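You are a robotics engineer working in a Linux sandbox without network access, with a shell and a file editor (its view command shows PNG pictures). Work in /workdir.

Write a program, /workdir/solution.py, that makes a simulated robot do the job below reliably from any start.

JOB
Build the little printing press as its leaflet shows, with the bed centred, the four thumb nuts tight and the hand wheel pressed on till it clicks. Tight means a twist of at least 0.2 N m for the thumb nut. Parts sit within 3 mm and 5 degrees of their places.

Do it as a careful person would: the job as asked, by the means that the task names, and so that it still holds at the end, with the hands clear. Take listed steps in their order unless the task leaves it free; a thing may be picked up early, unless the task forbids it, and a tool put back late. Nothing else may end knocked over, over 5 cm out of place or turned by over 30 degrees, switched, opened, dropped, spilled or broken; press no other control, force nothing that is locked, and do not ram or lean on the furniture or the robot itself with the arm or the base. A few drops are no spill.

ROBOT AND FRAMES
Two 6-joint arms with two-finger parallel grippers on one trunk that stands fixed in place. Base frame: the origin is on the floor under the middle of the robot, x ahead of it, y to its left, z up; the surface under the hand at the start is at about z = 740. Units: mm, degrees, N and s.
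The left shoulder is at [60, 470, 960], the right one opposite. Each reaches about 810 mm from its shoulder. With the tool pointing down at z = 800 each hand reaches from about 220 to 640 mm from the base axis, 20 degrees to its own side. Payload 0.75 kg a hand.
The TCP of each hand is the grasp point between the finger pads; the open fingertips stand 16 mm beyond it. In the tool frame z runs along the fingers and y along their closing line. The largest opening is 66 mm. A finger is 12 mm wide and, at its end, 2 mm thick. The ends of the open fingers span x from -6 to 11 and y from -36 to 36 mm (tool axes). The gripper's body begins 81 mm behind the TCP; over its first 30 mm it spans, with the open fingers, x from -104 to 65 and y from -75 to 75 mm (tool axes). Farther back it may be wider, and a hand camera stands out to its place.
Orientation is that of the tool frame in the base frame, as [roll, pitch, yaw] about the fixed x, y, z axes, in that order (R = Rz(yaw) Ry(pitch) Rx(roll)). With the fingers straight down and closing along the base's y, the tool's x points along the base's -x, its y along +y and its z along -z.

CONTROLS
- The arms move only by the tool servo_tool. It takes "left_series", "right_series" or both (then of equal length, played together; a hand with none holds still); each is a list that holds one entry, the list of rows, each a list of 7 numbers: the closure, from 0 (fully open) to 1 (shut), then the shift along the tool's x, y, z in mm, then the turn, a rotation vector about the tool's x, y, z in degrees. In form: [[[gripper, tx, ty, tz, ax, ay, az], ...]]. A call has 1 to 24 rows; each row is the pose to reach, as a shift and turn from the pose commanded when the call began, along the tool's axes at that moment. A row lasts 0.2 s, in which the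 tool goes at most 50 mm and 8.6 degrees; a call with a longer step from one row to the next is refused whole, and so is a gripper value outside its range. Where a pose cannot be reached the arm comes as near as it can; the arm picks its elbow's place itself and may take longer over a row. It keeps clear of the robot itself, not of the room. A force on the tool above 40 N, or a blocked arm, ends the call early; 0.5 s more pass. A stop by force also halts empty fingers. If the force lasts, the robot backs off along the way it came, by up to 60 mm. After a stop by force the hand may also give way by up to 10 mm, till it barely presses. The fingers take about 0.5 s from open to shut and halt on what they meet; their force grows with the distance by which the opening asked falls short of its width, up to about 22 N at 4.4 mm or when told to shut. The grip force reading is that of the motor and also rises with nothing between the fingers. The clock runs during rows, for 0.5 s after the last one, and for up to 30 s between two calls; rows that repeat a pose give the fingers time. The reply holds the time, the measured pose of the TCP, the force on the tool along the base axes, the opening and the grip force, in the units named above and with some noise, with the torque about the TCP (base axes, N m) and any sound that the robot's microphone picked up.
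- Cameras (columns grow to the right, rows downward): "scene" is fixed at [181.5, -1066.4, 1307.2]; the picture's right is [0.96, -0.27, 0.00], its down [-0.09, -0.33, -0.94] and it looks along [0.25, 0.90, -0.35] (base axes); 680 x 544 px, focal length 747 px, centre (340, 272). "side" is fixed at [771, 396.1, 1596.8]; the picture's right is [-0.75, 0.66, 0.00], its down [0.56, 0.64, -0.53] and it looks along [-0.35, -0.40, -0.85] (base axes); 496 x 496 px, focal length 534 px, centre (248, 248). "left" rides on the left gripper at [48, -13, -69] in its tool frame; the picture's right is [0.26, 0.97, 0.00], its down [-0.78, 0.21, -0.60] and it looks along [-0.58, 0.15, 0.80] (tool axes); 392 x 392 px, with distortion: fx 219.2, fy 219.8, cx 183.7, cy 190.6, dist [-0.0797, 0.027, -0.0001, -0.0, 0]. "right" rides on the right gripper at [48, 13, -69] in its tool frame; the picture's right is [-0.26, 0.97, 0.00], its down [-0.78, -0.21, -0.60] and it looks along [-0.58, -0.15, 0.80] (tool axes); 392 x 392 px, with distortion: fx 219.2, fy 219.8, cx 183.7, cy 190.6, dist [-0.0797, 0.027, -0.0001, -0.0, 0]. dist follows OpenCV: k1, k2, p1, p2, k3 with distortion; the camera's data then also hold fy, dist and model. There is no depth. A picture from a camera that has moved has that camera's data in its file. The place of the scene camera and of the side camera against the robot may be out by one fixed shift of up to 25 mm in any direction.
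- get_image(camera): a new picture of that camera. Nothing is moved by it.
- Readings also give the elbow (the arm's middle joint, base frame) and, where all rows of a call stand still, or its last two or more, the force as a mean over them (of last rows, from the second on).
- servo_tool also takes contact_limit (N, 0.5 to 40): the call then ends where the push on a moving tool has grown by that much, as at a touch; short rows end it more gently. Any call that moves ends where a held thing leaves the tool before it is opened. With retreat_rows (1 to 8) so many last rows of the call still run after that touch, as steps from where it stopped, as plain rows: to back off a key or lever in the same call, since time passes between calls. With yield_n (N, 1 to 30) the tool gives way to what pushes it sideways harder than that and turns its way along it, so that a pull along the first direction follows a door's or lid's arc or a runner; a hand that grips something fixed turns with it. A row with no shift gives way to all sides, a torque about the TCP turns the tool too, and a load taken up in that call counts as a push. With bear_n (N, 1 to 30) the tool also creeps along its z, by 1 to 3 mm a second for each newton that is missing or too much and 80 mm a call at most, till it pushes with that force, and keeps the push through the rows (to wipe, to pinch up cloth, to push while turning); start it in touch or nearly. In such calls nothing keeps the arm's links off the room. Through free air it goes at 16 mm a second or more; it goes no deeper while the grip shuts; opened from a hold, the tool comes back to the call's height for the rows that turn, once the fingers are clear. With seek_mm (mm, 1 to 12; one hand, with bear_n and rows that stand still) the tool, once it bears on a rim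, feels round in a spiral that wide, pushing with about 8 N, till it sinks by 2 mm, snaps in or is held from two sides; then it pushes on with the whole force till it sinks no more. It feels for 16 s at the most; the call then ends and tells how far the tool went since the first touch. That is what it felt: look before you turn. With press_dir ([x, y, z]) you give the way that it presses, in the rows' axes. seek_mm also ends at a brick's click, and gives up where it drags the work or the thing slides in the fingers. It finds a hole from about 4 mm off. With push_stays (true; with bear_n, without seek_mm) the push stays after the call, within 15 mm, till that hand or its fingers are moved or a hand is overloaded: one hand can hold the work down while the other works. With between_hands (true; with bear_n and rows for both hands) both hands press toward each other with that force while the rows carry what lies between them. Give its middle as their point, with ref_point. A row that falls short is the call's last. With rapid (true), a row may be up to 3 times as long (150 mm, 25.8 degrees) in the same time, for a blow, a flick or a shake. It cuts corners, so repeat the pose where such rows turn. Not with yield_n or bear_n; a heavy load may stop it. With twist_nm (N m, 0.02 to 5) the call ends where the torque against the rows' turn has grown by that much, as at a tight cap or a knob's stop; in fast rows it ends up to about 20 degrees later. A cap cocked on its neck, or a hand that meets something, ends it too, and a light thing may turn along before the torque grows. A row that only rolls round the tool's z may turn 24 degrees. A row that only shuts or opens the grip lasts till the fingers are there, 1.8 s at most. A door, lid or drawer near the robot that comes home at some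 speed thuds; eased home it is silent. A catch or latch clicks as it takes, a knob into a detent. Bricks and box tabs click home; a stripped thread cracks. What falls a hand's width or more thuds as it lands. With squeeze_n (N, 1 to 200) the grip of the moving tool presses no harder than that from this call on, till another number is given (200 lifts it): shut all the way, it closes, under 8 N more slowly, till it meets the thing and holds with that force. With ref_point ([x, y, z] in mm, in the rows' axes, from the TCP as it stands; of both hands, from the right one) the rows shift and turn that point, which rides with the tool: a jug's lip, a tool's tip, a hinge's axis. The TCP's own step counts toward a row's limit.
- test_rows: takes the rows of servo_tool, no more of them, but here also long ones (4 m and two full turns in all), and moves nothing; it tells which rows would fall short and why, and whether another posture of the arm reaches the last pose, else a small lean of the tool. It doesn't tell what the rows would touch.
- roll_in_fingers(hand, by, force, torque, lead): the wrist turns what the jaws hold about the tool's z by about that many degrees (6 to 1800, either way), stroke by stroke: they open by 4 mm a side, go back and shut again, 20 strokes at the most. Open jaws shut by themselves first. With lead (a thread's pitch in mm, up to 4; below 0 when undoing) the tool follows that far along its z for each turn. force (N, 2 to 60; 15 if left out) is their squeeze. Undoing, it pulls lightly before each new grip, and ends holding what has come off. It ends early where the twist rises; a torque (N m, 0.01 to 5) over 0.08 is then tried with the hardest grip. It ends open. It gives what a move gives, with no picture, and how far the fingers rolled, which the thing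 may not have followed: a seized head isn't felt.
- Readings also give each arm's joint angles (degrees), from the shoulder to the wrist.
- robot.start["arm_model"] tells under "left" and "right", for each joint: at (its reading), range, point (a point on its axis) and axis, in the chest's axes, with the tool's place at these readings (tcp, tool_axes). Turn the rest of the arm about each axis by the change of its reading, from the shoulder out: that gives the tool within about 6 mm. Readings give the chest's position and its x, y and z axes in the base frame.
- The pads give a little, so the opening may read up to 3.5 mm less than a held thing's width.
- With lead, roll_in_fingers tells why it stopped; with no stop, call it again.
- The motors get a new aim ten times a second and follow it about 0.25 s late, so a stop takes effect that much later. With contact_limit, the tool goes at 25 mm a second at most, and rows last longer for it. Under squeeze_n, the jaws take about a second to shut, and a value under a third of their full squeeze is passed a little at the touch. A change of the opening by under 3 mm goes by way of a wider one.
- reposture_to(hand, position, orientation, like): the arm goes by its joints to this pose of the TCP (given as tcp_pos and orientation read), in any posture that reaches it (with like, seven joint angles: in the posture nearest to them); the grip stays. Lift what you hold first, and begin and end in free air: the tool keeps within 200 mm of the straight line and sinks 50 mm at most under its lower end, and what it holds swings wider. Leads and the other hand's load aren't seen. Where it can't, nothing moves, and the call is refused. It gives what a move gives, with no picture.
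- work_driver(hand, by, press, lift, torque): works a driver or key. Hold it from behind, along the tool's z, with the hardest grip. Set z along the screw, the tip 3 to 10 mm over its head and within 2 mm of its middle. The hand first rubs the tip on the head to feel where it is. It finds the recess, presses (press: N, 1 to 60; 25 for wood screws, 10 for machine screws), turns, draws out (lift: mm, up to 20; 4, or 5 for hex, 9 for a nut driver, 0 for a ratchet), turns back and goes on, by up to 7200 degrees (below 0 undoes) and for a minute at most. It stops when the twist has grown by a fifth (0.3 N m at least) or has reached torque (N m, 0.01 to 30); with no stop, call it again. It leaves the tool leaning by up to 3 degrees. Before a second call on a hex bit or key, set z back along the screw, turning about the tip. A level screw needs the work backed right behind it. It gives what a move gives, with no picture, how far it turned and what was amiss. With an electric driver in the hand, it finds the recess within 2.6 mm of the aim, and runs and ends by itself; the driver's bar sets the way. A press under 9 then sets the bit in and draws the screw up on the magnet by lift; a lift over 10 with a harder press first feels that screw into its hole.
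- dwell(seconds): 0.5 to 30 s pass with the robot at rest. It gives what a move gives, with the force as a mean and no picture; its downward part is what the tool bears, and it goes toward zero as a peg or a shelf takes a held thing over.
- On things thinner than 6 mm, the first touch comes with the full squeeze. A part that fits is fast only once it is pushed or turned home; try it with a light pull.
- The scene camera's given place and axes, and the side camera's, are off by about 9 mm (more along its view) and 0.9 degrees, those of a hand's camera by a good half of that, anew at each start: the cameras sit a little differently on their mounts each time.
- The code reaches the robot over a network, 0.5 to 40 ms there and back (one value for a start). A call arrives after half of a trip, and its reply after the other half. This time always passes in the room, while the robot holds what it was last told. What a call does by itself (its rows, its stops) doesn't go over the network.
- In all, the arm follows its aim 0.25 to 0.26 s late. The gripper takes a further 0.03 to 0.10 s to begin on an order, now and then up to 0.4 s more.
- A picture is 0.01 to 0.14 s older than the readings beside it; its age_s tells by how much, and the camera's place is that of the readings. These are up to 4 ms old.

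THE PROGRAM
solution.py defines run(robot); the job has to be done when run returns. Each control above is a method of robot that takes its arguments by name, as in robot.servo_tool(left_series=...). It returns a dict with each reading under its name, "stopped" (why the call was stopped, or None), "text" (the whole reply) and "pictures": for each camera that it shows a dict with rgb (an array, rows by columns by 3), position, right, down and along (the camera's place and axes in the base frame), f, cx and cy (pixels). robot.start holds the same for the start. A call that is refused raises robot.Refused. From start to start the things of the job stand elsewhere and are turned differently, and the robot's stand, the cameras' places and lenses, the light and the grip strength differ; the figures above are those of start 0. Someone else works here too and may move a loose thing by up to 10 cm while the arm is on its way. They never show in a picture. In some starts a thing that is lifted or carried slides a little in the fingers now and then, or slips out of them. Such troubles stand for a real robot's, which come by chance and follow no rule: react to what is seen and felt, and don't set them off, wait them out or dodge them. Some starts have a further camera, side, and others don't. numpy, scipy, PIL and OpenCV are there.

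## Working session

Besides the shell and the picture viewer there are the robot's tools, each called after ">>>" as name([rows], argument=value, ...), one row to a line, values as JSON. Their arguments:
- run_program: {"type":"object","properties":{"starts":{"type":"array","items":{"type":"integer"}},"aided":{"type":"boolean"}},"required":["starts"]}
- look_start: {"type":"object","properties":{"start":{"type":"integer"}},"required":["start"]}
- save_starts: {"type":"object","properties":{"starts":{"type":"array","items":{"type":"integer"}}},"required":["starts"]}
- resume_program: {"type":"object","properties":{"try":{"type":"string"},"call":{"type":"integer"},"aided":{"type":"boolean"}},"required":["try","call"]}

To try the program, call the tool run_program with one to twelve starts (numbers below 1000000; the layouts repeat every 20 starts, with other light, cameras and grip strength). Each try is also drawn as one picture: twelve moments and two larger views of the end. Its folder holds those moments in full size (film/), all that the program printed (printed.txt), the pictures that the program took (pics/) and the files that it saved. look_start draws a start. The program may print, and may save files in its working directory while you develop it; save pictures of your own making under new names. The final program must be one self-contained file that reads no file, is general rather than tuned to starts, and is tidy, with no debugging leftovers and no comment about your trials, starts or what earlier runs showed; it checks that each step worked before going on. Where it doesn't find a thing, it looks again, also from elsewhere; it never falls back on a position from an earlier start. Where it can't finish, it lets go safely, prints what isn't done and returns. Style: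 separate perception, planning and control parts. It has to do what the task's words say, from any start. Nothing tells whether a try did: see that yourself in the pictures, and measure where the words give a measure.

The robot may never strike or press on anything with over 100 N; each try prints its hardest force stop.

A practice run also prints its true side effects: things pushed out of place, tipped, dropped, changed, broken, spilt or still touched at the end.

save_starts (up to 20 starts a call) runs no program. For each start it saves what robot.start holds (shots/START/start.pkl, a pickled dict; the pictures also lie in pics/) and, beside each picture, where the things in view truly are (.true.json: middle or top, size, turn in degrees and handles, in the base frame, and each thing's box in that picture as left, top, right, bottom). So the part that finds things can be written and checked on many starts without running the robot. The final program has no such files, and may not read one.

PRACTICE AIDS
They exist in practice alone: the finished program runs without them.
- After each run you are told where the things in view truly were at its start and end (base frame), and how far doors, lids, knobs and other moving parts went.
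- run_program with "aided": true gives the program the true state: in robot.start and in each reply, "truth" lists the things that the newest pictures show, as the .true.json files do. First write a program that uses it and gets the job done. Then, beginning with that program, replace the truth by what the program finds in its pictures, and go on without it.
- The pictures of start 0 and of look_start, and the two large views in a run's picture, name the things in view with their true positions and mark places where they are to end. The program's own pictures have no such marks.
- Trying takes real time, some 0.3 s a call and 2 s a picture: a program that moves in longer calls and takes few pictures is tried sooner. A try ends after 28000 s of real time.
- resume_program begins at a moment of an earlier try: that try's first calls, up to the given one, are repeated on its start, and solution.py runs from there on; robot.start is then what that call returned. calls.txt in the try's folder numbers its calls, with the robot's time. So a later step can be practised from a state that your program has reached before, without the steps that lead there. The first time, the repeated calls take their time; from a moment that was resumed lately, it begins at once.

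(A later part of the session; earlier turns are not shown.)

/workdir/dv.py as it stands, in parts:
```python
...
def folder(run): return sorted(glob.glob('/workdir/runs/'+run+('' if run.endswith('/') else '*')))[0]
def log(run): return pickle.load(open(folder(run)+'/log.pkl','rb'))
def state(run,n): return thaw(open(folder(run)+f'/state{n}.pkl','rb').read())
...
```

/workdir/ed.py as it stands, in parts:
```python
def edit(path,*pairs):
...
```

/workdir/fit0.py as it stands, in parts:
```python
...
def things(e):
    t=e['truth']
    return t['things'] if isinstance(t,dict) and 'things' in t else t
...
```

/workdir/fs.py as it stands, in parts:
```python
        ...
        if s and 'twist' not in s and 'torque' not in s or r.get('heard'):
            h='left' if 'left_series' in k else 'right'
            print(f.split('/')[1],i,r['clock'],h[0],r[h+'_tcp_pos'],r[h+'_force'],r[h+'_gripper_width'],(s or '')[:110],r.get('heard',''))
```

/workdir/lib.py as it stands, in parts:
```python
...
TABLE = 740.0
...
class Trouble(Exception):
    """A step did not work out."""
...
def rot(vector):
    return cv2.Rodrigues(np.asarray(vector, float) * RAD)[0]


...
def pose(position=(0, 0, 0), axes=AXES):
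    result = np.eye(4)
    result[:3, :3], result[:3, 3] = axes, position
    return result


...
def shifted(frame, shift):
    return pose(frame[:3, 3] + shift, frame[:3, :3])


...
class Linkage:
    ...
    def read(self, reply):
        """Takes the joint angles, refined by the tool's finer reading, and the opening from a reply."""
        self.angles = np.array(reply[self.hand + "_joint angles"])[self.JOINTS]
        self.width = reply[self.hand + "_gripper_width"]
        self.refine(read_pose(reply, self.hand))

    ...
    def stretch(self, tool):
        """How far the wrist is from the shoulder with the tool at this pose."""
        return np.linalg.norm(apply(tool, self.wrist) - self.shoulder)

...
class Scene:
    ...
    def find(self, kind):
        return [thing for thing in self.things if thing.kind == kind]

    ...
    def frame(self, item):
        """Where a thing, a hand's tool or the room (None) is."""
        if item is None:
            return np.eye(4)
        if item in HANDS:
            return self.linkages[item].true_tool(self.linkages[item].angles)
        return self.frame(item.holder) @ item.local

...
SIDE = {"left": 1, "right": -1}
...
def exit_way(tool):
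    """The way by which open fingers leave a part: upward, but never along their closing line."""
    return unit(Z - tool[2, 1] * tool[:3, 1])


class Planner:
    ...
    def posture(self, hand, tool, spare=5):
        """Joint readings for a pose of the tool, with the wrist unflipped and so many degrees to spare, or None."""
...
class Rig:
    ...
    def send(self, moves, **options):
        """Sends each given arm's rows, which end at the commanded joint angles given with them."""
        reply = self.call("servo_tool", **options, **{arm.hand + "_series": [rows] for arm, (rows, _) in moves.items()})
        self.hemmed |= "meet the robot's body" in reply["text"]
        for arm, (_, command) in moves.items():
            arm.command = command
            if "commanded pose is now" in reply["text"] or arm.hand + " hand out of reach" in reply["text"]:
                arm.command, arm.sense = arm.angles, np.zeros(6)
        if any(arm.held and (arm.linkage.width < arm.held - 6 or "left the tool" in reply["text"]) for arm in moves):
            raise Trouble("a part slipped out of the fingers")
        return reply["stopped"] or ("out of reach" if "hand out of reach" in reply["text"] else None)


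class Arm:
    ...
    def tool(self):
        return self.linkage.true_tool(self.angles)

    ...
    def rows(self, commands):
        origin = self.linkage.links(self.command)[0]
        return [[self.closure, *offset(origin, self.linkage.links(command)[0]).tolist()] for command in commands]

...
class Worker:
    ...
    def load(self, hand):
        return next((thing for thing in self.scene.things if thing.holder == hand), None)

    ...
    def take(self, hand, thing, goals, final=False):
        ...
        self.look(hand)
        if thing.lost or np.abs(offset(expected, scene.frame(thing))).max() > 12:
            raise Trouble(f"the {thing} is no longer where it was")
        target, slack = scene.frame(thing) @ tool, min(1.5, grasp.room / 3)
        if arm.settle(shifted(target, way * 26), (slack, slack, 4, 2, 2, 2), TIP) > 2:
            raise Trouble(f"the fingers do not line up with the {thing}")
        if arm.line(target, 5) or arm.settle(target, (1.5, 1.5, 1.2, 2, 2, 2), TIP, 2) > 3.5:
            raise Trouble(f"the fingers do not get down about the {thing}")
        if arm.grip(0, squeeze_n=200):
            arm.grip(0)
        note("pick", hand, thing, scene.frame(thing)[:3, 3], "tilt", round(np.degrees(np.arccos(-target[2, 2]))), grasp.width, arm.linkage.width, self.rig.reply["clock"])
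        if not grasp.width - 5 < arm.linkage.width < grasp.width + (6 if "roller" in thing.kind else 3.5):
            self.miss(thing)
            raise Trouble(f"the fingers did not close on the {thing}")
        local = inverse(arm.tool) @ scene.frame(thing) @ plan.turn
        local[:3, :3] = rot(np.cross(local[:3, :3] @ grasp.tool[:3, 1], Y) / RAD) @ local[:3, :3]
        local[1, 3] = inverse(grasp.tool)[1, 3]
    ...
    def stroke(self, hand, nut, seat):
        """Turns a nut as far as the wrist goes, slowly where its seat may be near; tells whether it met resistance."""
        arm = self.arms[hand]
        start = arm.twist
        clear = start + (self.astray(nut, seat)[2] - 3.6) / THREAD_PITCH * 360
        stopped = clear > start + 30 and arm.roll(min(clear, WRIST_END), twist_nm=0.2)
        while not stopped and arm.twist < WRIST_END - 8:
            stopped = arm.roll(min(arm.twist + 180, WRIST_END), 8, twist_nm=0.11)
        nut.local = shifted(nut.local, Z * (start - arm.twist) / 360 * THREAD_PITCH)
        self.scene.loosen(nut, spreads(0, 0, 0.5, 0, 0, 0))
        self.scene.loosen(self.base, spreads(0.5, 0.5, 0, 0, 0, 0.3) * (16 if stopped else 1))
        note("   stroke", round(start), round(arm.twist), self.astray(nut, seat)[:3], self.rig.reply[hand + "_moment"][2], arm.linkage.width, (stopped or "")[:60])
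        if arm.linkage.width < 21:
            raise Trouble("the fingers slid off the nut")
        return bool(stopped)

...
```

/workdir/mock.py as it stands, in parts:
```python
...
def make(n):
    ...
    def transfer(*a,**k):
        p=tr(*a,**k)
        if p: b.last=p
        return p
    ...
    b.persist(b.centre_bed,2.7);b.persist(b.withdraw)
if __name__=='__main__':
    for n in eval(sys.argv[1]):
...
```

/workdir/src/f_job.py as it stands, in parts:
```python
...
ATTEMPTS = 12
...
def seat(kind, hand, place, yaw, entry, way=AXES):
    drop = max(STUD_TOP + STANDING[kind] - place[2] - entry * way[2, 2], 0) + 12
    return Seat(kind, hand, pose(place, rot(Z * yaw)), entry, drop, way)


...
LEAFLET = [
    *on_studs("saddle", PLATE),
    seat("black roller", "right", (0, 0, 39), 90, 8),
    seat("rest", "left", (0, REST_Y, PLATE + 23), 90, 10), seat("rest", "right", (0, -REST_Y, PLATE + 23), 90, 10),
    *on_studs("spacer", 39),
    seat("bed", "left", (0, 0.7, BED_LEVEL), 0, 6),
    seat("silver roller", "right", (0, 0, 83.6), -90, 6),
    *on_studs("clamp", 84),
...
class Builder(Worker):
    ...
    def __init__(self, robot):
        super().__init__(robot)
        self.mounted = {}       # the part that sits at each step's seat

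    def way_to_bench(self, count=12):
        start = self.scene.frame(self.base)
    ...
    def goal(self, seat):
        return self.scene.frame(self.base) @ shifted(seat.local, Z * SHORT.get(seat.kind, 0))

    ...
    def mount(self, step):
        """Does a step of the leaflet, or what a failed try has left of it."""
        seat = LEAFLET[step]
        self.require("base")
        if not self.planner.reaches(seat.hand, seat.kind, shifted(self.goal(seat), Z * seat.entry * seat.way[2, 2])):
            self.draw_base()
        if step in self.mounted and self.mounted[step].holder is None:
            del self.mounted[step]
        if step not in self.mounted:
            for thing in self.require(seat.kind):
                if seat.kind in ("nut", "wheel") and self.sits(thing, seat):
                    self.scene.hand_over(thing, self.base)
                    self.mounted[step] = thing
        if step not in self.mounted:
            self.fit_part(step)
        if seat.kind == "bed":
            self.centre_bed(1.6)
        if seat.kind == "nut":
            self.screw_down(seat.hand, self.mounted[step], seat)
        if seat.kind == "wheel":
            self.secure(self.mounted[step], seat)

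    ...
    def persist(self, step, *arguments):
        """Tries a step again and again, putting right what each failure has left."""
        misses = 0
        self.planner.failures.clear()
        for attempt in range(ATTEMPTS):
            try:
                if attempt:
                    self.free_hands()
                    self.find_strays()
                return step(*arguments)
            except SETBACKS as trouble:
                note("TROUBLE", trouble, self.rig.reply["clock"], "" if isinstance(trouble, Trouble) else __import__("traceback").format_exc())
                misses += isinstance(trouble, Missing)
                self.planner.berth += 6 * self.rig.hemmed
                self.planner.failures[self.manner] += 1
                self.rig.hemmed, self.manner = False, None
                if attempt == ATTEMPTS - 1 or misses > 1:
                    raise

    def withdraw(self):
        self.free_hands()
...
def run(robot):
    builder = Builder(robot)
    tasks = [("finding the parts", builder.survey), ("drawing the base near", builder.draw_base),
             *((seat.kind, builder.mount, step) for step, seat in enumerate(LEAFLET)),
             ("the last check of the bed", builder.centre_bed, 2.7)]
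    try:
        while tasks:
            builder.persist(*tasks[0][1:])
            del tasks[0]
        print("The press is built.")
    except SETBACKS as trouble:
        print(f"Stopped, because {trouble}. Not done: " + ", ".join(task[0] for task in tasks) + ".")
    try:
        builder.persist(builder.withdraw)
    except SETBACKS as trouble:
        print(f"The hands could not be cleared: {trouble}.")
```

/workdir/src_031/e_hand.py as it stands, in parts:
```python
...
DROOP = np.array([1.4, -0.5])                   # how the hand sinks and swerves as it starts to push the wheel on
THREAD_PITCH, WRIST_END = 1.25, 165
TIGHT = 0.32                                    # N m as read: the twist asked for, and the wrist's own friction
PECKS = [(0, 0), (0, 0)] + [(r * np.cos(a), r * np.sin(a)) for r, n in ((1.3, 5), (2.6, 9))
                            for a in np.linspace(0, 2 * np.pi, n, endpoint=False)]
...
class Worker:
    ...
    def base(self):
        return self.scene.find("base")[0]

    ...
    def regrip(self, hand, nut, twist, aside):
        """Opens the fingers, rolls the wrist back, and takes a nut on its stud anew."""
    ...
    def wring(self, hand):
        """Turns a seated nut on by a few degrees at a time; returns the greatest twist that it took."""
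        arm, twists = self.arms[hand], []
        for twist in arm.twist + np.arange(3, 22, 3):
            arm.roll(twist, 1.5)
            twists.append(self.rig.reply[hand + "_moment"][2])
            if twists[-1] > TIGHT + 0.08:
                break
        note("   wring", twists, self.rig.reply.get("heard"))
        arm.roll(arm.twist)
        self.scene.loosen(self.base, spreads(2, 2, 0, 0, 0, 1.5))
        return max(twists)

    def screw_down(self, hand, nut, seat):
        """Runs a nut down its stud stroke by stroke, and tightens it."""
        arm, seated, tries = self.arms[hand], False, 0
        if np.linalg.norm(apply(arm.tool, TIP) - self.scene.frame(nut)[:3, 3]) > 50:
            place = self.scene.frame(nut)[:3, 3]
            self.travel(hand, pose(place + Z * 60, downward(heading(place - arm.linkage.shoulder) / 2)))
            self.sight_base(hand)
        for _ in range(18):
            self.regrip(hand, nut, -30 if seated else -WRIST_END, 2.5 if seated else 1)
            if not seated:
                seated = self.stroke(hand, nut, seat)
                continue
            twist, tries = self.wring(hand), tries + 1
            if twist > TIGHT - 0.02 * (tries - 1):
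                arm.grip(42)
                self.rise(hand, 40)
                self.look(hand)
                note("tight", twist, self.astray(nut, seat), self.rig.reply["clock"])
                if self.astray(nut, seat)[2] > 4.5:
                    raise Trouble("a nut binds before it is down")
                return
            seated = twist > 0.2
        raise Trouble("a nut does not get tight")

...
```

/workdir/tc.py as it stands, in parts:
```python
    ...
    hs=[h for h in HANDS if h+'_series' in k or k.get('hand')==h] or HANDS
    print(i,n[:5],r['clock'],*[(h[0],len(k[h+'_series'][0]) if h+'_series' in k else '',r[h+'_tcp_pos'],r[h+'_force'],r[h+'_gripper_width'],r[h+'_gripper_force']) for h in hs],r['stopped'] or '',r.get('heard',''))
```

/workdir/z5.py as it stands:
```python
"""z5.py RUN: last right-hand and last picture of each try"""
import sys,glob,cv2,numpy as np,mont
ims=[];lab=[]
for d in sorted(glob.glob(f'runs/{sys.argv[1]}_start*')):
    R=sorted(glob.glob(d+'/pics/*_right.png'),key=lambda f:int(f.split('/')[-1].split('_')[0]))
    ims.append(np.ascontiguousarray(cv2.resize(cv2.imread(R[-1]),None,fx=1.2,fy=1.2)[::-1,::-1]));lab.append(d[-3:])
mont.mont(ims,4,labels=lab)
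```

View /workdir/v/a.png

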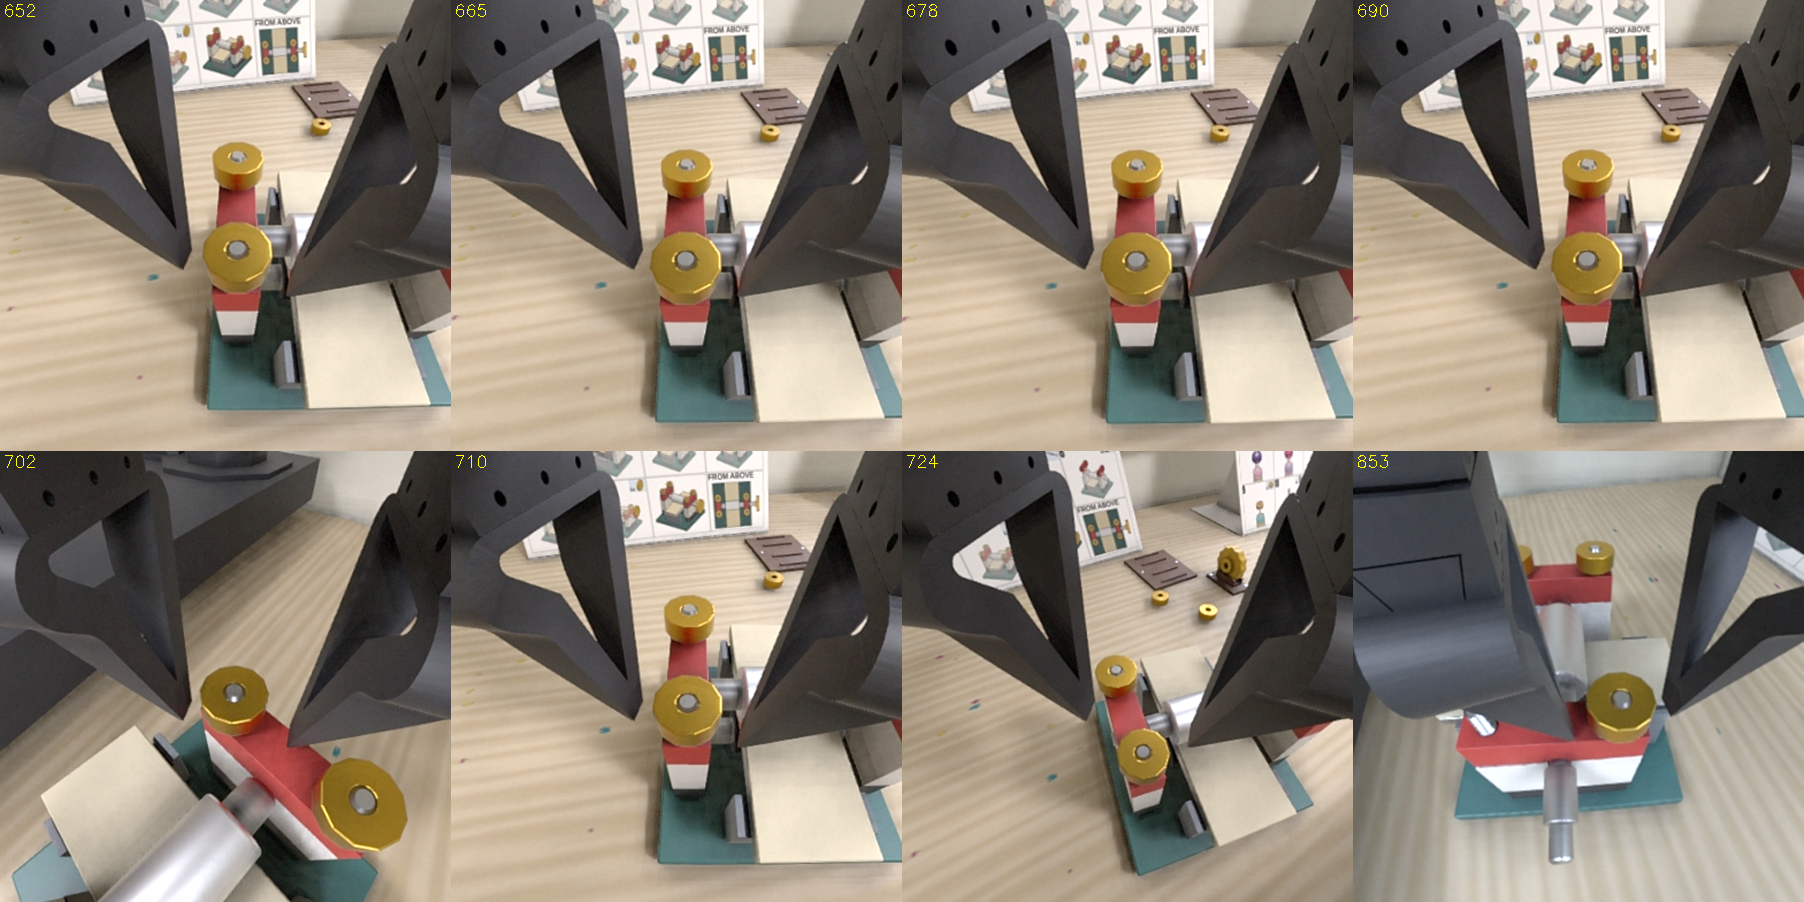

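```bash
cd /workdir && cat > z3.py <<'E'
from dv import *
# each wring step: moment, wrist lag (command - reading), width, grip force
def wrings(d):
    L=[x for x in pickle.load(open(d+'/log.pkl','rb')) if x[0]=='servo_tool'];W=[];cur=None
    for i,(n,k,r) in enumerate(L):
        h='left' if 'left_series' in k else 'right';rows=np.array(k[h+'_series'][0])
        isw=np.abs(rows[:,1:6]).max()==0 and rows[0,0]==1 and 0<rows[-1,6]<9 and 'twist_nm' not in k and 'squeeze_n' not in k
        if isw:
            if cur is None: p=L[i-1][2];cur=[h,[(0,0,p[h+'_moment'][2],p[h+'_gripper_width'],p[h+'_gripper_force'])]];q0=p[h+'_joint angles'][6];c=0;W.append(cur)
            c+=rows[-1,6];cur[1].append((c,-SIDE[h]*(r[h+'_joint angles'][6]-q0),r[h+'_moment'][2],r[h+'_gripper_width'],r[h+'_gripper_force']))
        else: cur=None
    return W
def free(d):
    out={'left':[],'right':[]};back={'left':[],'right':[]}
    for n,k,r in pickle.load(open(d+'/log.pkl','rb')):
        if n!='servo_tool': continue
        h='left' if 'left_series' in k else 'right';rows=np.array(k[h+'_series'][0])
        if np.abs(rows[:,1:6]).max()==0 and rows[-1,6]>100 and not r['stopped']: out[h].append(r[h+'_moment'][2])
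        if np.abs(rows[:,1:6]).max()==0 and rows[-1,6]<-100: back[h].append(r[h+'_moment'][2])
    return {h[0]:(round(np.mean(v),3),round(np.std(v),3),round(np.mean(back[h]),3)) for h,v in out.items() if v}
if __name__=='__main__':
  for d in ('runs/025_start89','runs/026_start96','runs/028_start119','runs/028_start123'):
    print(d,str(free(d)).replace('np.float64',''))
    for h,w in wrings(d): print(h[0],'F',w[0][4],' '.join(f'{a:.0f}/{b:.0f}:{m:.2f}({ww:.1f})' for a,b,m,ww,f in w))
E
python z3.py
```

```text
runs/025_start89 {'l': ((0.052), (0.03), (0.004)), 'r': ((0.048), (0.028), (-0.015))}
l F 21.2 0/0:-0.02(26.0) 3/1:0.36(26.0) 6/4:0.34(26.2) 9/7:0.28(26.3) 12/10:0.28(26.3) 15/14:0.13(25.8) 18/17:0.08(25.8) 21/20:0.08(25.4)
l F 21.4 0/0:-0.08(25.7) 3/2:0.12(25.6) 6/4:0.27(25.6) 9/7:0.28(25.6) 12/9:0.32(26.0) 15/12:0.50(26.0)
r F 21.7 0/0:0.02(26.3) 3/2:0.16(26.3) 6/4:0.16(26.3) 9/7:0.16(26.0) 12/10:0.18(25.9) 15/13:0.18(25.7) 18/16:0.22(25.6) 21/18:0.30(25.6)
r F 20.9 0/0:-0.01(26.3) 3/1:0.22(26.3) 6/4:0.17(26.3) 9/7:0.14(26.1) 12/11:0.11(25.7) 15/13:0.13(25.5) 18/16:0.22(25.5) 21/18:0.32(25.5)
r F 20.7 0/0:-0.01(26.0) 2/1:0.18(26.0) 5/4:0.17(26.0) 8/8:0.16(25.9) 11/11:0.13(25.9) 14/13:0.22(25.7) 17/16:0.22(25.5) 20/18:0.30(25.5)
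r F 20.4 0/0:-0.02(25.8) 3/1:0.28(25.8) 6/4:0.26(25.8) 9/7:0.21(25.8) 12/10:0.14(25.8) 15/13:0.17(26.0) 18/16:0.11(26.1) 21/20:0.10(25.4)
r F 20.7 0/0:-0.06(25.9) 3/1:0.24(26.0) 6/4:0.29(25.9) 9/7:0.23(26.1) 12/10:0.22(26.1) 15/13:0.21(26.1) 18/16:0.21(26.0) 21/20:0.04(25.7)
runs/026_start96 {'l': ((0.045), (0.036), (-0.019))}
l F 25.8 0/0:0.04(25.7) 2/1:0.25(25.7) 5/4:0.22(25.7) 8/7:0.21(25.7) 11/10:0.12(26.0) 14/14:0.12(25.8) 17/16:0.13(25.5) 20/19:0.23(25.3)
l F 25.5 0/0:0.02(25.6) 3/1:0.27(25.6) 6/4:0.27(26.1) 9/7:0.22(26.5) 12/10:0.11(26.3) 15/14:0.10(25.9) 18/17:0.00(25.1) 21/19:0.20(25.8)
l F 25.5 0/0:-0.04(26.2) 3/1:0.29(26.2) 6/4:0.21(26.2) 9/7:0.16(26.2) 12/11:0.11(26.0) 15/14:0.04(25.8) 18/16:0.18(25.7) 21/19:0.26(25.0)
runs/028_start119 {'l': ((0.026), (0.038), (-0.019)), 'r': ((0.036), (0.042), (-0.023))}
l F 33.2 0/0:0.05(25.6) 3/0:0.34(25.6) 6/3:0.44(26.1)
l F 33.7 0/0:0.00(26.1) 3/1:0.26(26.1) 6/4:0.16(25.4) 9/8:0.18(25.3) 12/10:0.18(25.3) 15/13:0.26(25.2) 18/16:0.27(25.2) 21/18:0.41(25.2)
r F 33.3 0/0:0.01(25.9) 2/0:0.33(25.9) 5/3:0.37(26.0) 8/7:0.35(26.0) 11/10:0.21(26.0) 14/13:0.14(25.7) 17/17:0.11(25.4) 20/20:0.14(25.2)
r F 32.8 0/0:0.02(25.8) 3/1:0.22(25.8) 6/5:0.14(25.5) 9/8:0.19(25.4) 12/10:0.24(25.3) 15/13:0.35(25.3) 18/15:0.48(25.4)
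runs/028_start123 {'l': ((0.031), (0.042), (0.006)), 'r': ((0.041), (0.032), (0.016))}
l F 29.3 0/0:0.02(25.3) 3/1:0.13(25.3) 6/4:0.25(25.3) 9/6:0.34(25.3) 12/9:0.37(25.3) 15/11:0.44(25.3)
l F 29.0 0/0:-0.02(26.1) 2/1:0.18(26.1) 5/4:0.23(25.7) 8/7:0.17(25.6) 11/11:0.12(25.4) 14/13:0.18(25.5) 17/16:0.30(25.5) 20/18:0.31(25.5)
l F 29.2 0/0:-0.05(26.0) 3/0:0.34(26.0) 6/4:0.20(25.9) 9/7:0.20(25.8) 12/11:0.17(25.7) 15/13:0.15(25.9) 18/16:0.24(25.5) 21/18:0.34(25.5)
r F 29.9 0/0:-0.01(26.2) 3/1:0.23(26.2) 6/4:0.17(25.9) 9/8:0.07(25.5) 12/11:0.06(25.4) 15/13:0.15(25.2) 18/16:0.20(25.2) 21/18:0.34(25.2)
r F 28.8 0/0:-0.09(25.6) 3/2:0.08(25.6) 6/5:0.09(25.6) 9/8:0.23(25.7) 12/10:0.31(25.7) 15/13:0.38(25.7) 18/15:0.49(25.5)
```

```bash
cd /workdir && cat > e_.py <<'E'
from ed import edit
edit('src/e_hand.py',
('''THREAD_PITCH, WRIST_END = 1.25, 165
TIGHT = 0.32                                    # N m as read: the twist asked for, and the wrist's own friction
''','''THREAD_PITCH, FACET, WRIST_END = 1.25, 30, 165
# N m as read: the twist asked for with the wrist's own friction, and what is aimed at to be safe from the noise.
TIGHT, SAFELY_TIGHT = 0.25, 0.35
'''),
('''            if twists[-1] > TIGHT + 0.08:''','''            if twists[-1] > SAFELY_TIGHT + 0.05:'''),
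('''        """Runs a nut down its stud stroke by stroke, and tightens it."""''',
'''        """Runs a nut down its stud stroke by stroke, and tightens it. The fingers hold best when they lie flat on its
        facets, so each try at tightening begins at another turn of the wrist."""'''),
('''            self.regrip(hand, nut, -30 if seated else -WRIST_END, 2.5 if seated else 1)
''','''            self.regrip(hand, nut, 17 * tries % FACET - FACET if seated else -WRIST_END, 2.5 if seated else 1)
'''),
('''            if twist > TIGHT - 0.02 * (tries - 1):''','''            if twist > max(SAFELY_TIGHT - 0.025 * (tries - 1), TIGHT):'''),
('''                    raise Trouble("a nut binds before it is down")
                return
''','''                    raise Trouble("a nut binds before it is down")
                return twist
'''))
edit('src/f_job.py',
('''        self.mounted = {}       # the part that sits at each step's seat
''','''        self.mounted = {}       # the part that sits at each step's seat
        self.twists = []        # with which the nuts were tightened
'''),
('''            self.screw_down(seat.hand, self.mounted[step], seat)
''','''            self.twists.append(self.screw_down(seat.hand, self.mounted[step], seat))
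'''),
('''                if attempt == ATTEMPTS - 1 or misses > 1:
                    raise
''','''                if attempt == ATTEMPTS - 1 or misses > 1:
                    raise
                print(f"Trying again at {self.rig.reply['clock']:.0f} s, because {trouble}.")
'''),
('''        print("The press is built.")
''','''        print("The press is built. The nuts took " + ", ".join(f"{twist:.2f}" for twist in builder.twists) + " N m.")
'''))
E
python e_.py && ./mk.sh && cat > z3.py <<'E'
from mock import *
for n in (18,19,3):
    b=make(n);S=b.scene;b.base.local=pose((326,12,TABLE),rot(Z*-98))
    for t in list(S.things):
        if t.kind in('saddle','spacer','black roller','rest','bed'): S.things.remove(t)
    t=S.find('silver roller')[0];seat_=LEAFLET[8];l=S.linkages['right']
    for k in range(3):
        p=b.planner.transfer('right',t,[b.goal(seat_)],True);tool=S.frame(t)@p.turn@p.grasp.tool
        print(n,p.grasp.manner,round(p.cost,1),tool[:3,3].round(),tool[:3,2].round(2)*100,round(l.stretch(tool)),round(l.stretch(shifted(tool,exit_way(tool)*28))),b.planner.posture('right',tool).round())
        b.planner.failures[p.grasp.manner]+=2
E
timeout 200 python z3.py; OMP_NUM_THREADS=1 timeout 100 python mock.py "[9]" | tail -1 | cut -c1-500
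```

```text
18 ('silver roller', True, 0, 1) 4.9 [ 671. -152.  774.] [ 48.  28. -83.] 578 565 [ 27.  63.  46.   2.  37. -69.]
18 ('silver roller', True, 0, 0) 5.6 [ 671. -164.  774.] [ 50.  14. -86.] 583 571 [ 29.  65.  43. -10.  43. -58.]
18 ('silver roller', True, 0, 1) 7.9 [ 671. -152.  774.] [ 48.  28. -83.] 578 565 [ 27.  63.  46.   2.  37. -69.]
19 ('silver roller', True, 0, 1) 4.9 [ 671. -151.  774.] [ 48.  28. -83.] 578 566 [ 27.  64.  46.   2.  37. -69.]
19 ('silver roller', True, 0, 0) 5.7 [ 671. -163.  774.] [ 50.  14. -86.] 583 571 [ 29.  65.  43. -10.  43. -58.]
19 ('silver roller', True, 0, 1) 7.9 [ 671. -151.  774.] [ 48.  28. -83.] 578 566 [ 27.  64.  46.   2.  37. -69.]
3 ('silver roller', True, 0, 1) 4.9 [ 671. -152.  774.] [ 48.  28. -83.] 578 566 [ 27.  63.  46.   2.  37. -69.]
3 ('silver roller', True, 0, 0) 5.6 [ 671. -164.  774.] [ 50.  14. -86.] 583 571 [ 29.  65.  43. -10.  43. -58.]
3 ('silver roller', True, 0, 1) 7.9 [ 671. -152.  774.] [ 48.  28. -83.] 578 566 [ 27.  63.  46.   2.  37. -69.]
r:spacer l:saddle r:saddle r:clamp l:nut l:saddle r:saddle r:black roller/18 l:rest r:rest l:spacer r:spacer l:nut l:bed r:silver roller/34 l:clamp r:clamp l:nut l:nut r:nut r:nut/16 r:nut r:wheel clock 1192 cpu 21
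```

```bash
cd /workdir && rm -rf src_032; cp -r src src_032; cp solution.py sol_032.py; diff sol_031.py sol_032.py
```

```text
1609,1610c1609,1611
< THREAD_PITCH, WRIST_END = 1.25, 165
< TIGHT = 0.32                                    # N m as read: the twist asked for, and the wrist's own friction
---
> THREAD_PITCH, FACET, WRIST_END = 1.25, 30, 165
> # N m as read: the twist asked for with the wrist's own friction, and what is aimed at to be safe from the noise.
> TIGHT, SAFELY_TIGHT = 0.25, 0.35
1946c1947
<             if twists[-1] > TIGHT + 0.08:
---
>             if twists[-1] > SAFELY_TIGHT + 0.05:
1953c1954,1955
<         """Runs a nut down its stud stroke by stroke, and tightens it."""
---
>         """Runs a nut down its stud stroke by stroke, and tightens it. The fingers hold best when they lie flat on its
>         facets, so each try at tightening begins at another turn of the wrist."""
1960c1962
<             self.regrip(hand, nut, -30 if seated else -WRIST_END, 2.5 if seated else 1)
---
>             self.regrip(hand, nut, 17 * tries % FACET - FACET if seated else -WRIST_END, 2.5 if seated else 1)
1965c1967
<             if twist > TIGHT - 0.02 * (tries - 1):
---
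>             if twist > max(SAFELY_TIGHT - 0.025 * (tries - 1), TIGHT):
1971c1973
<                 return
---
>                 return twist
2040a2043
>         self.twists = []        # with which the nuts were tightened
2288c2291
<             self.screw_down(seat.hand, self.mounted[step], seat)
---
>             self.twists.append(self.screw_down(seat.hand, self.mounted[step], seat))
2337a2341
>                 print(f"Trying again at {self.rig.reply['clock']:.0f} s, because {trouble}.")
2354c2358
<         print("The press is built.")
---
>         print("The press is built. The nuts took " + ", ".join(f"{twist:.2f}" for twist in builder.twists) + " N m.")
```

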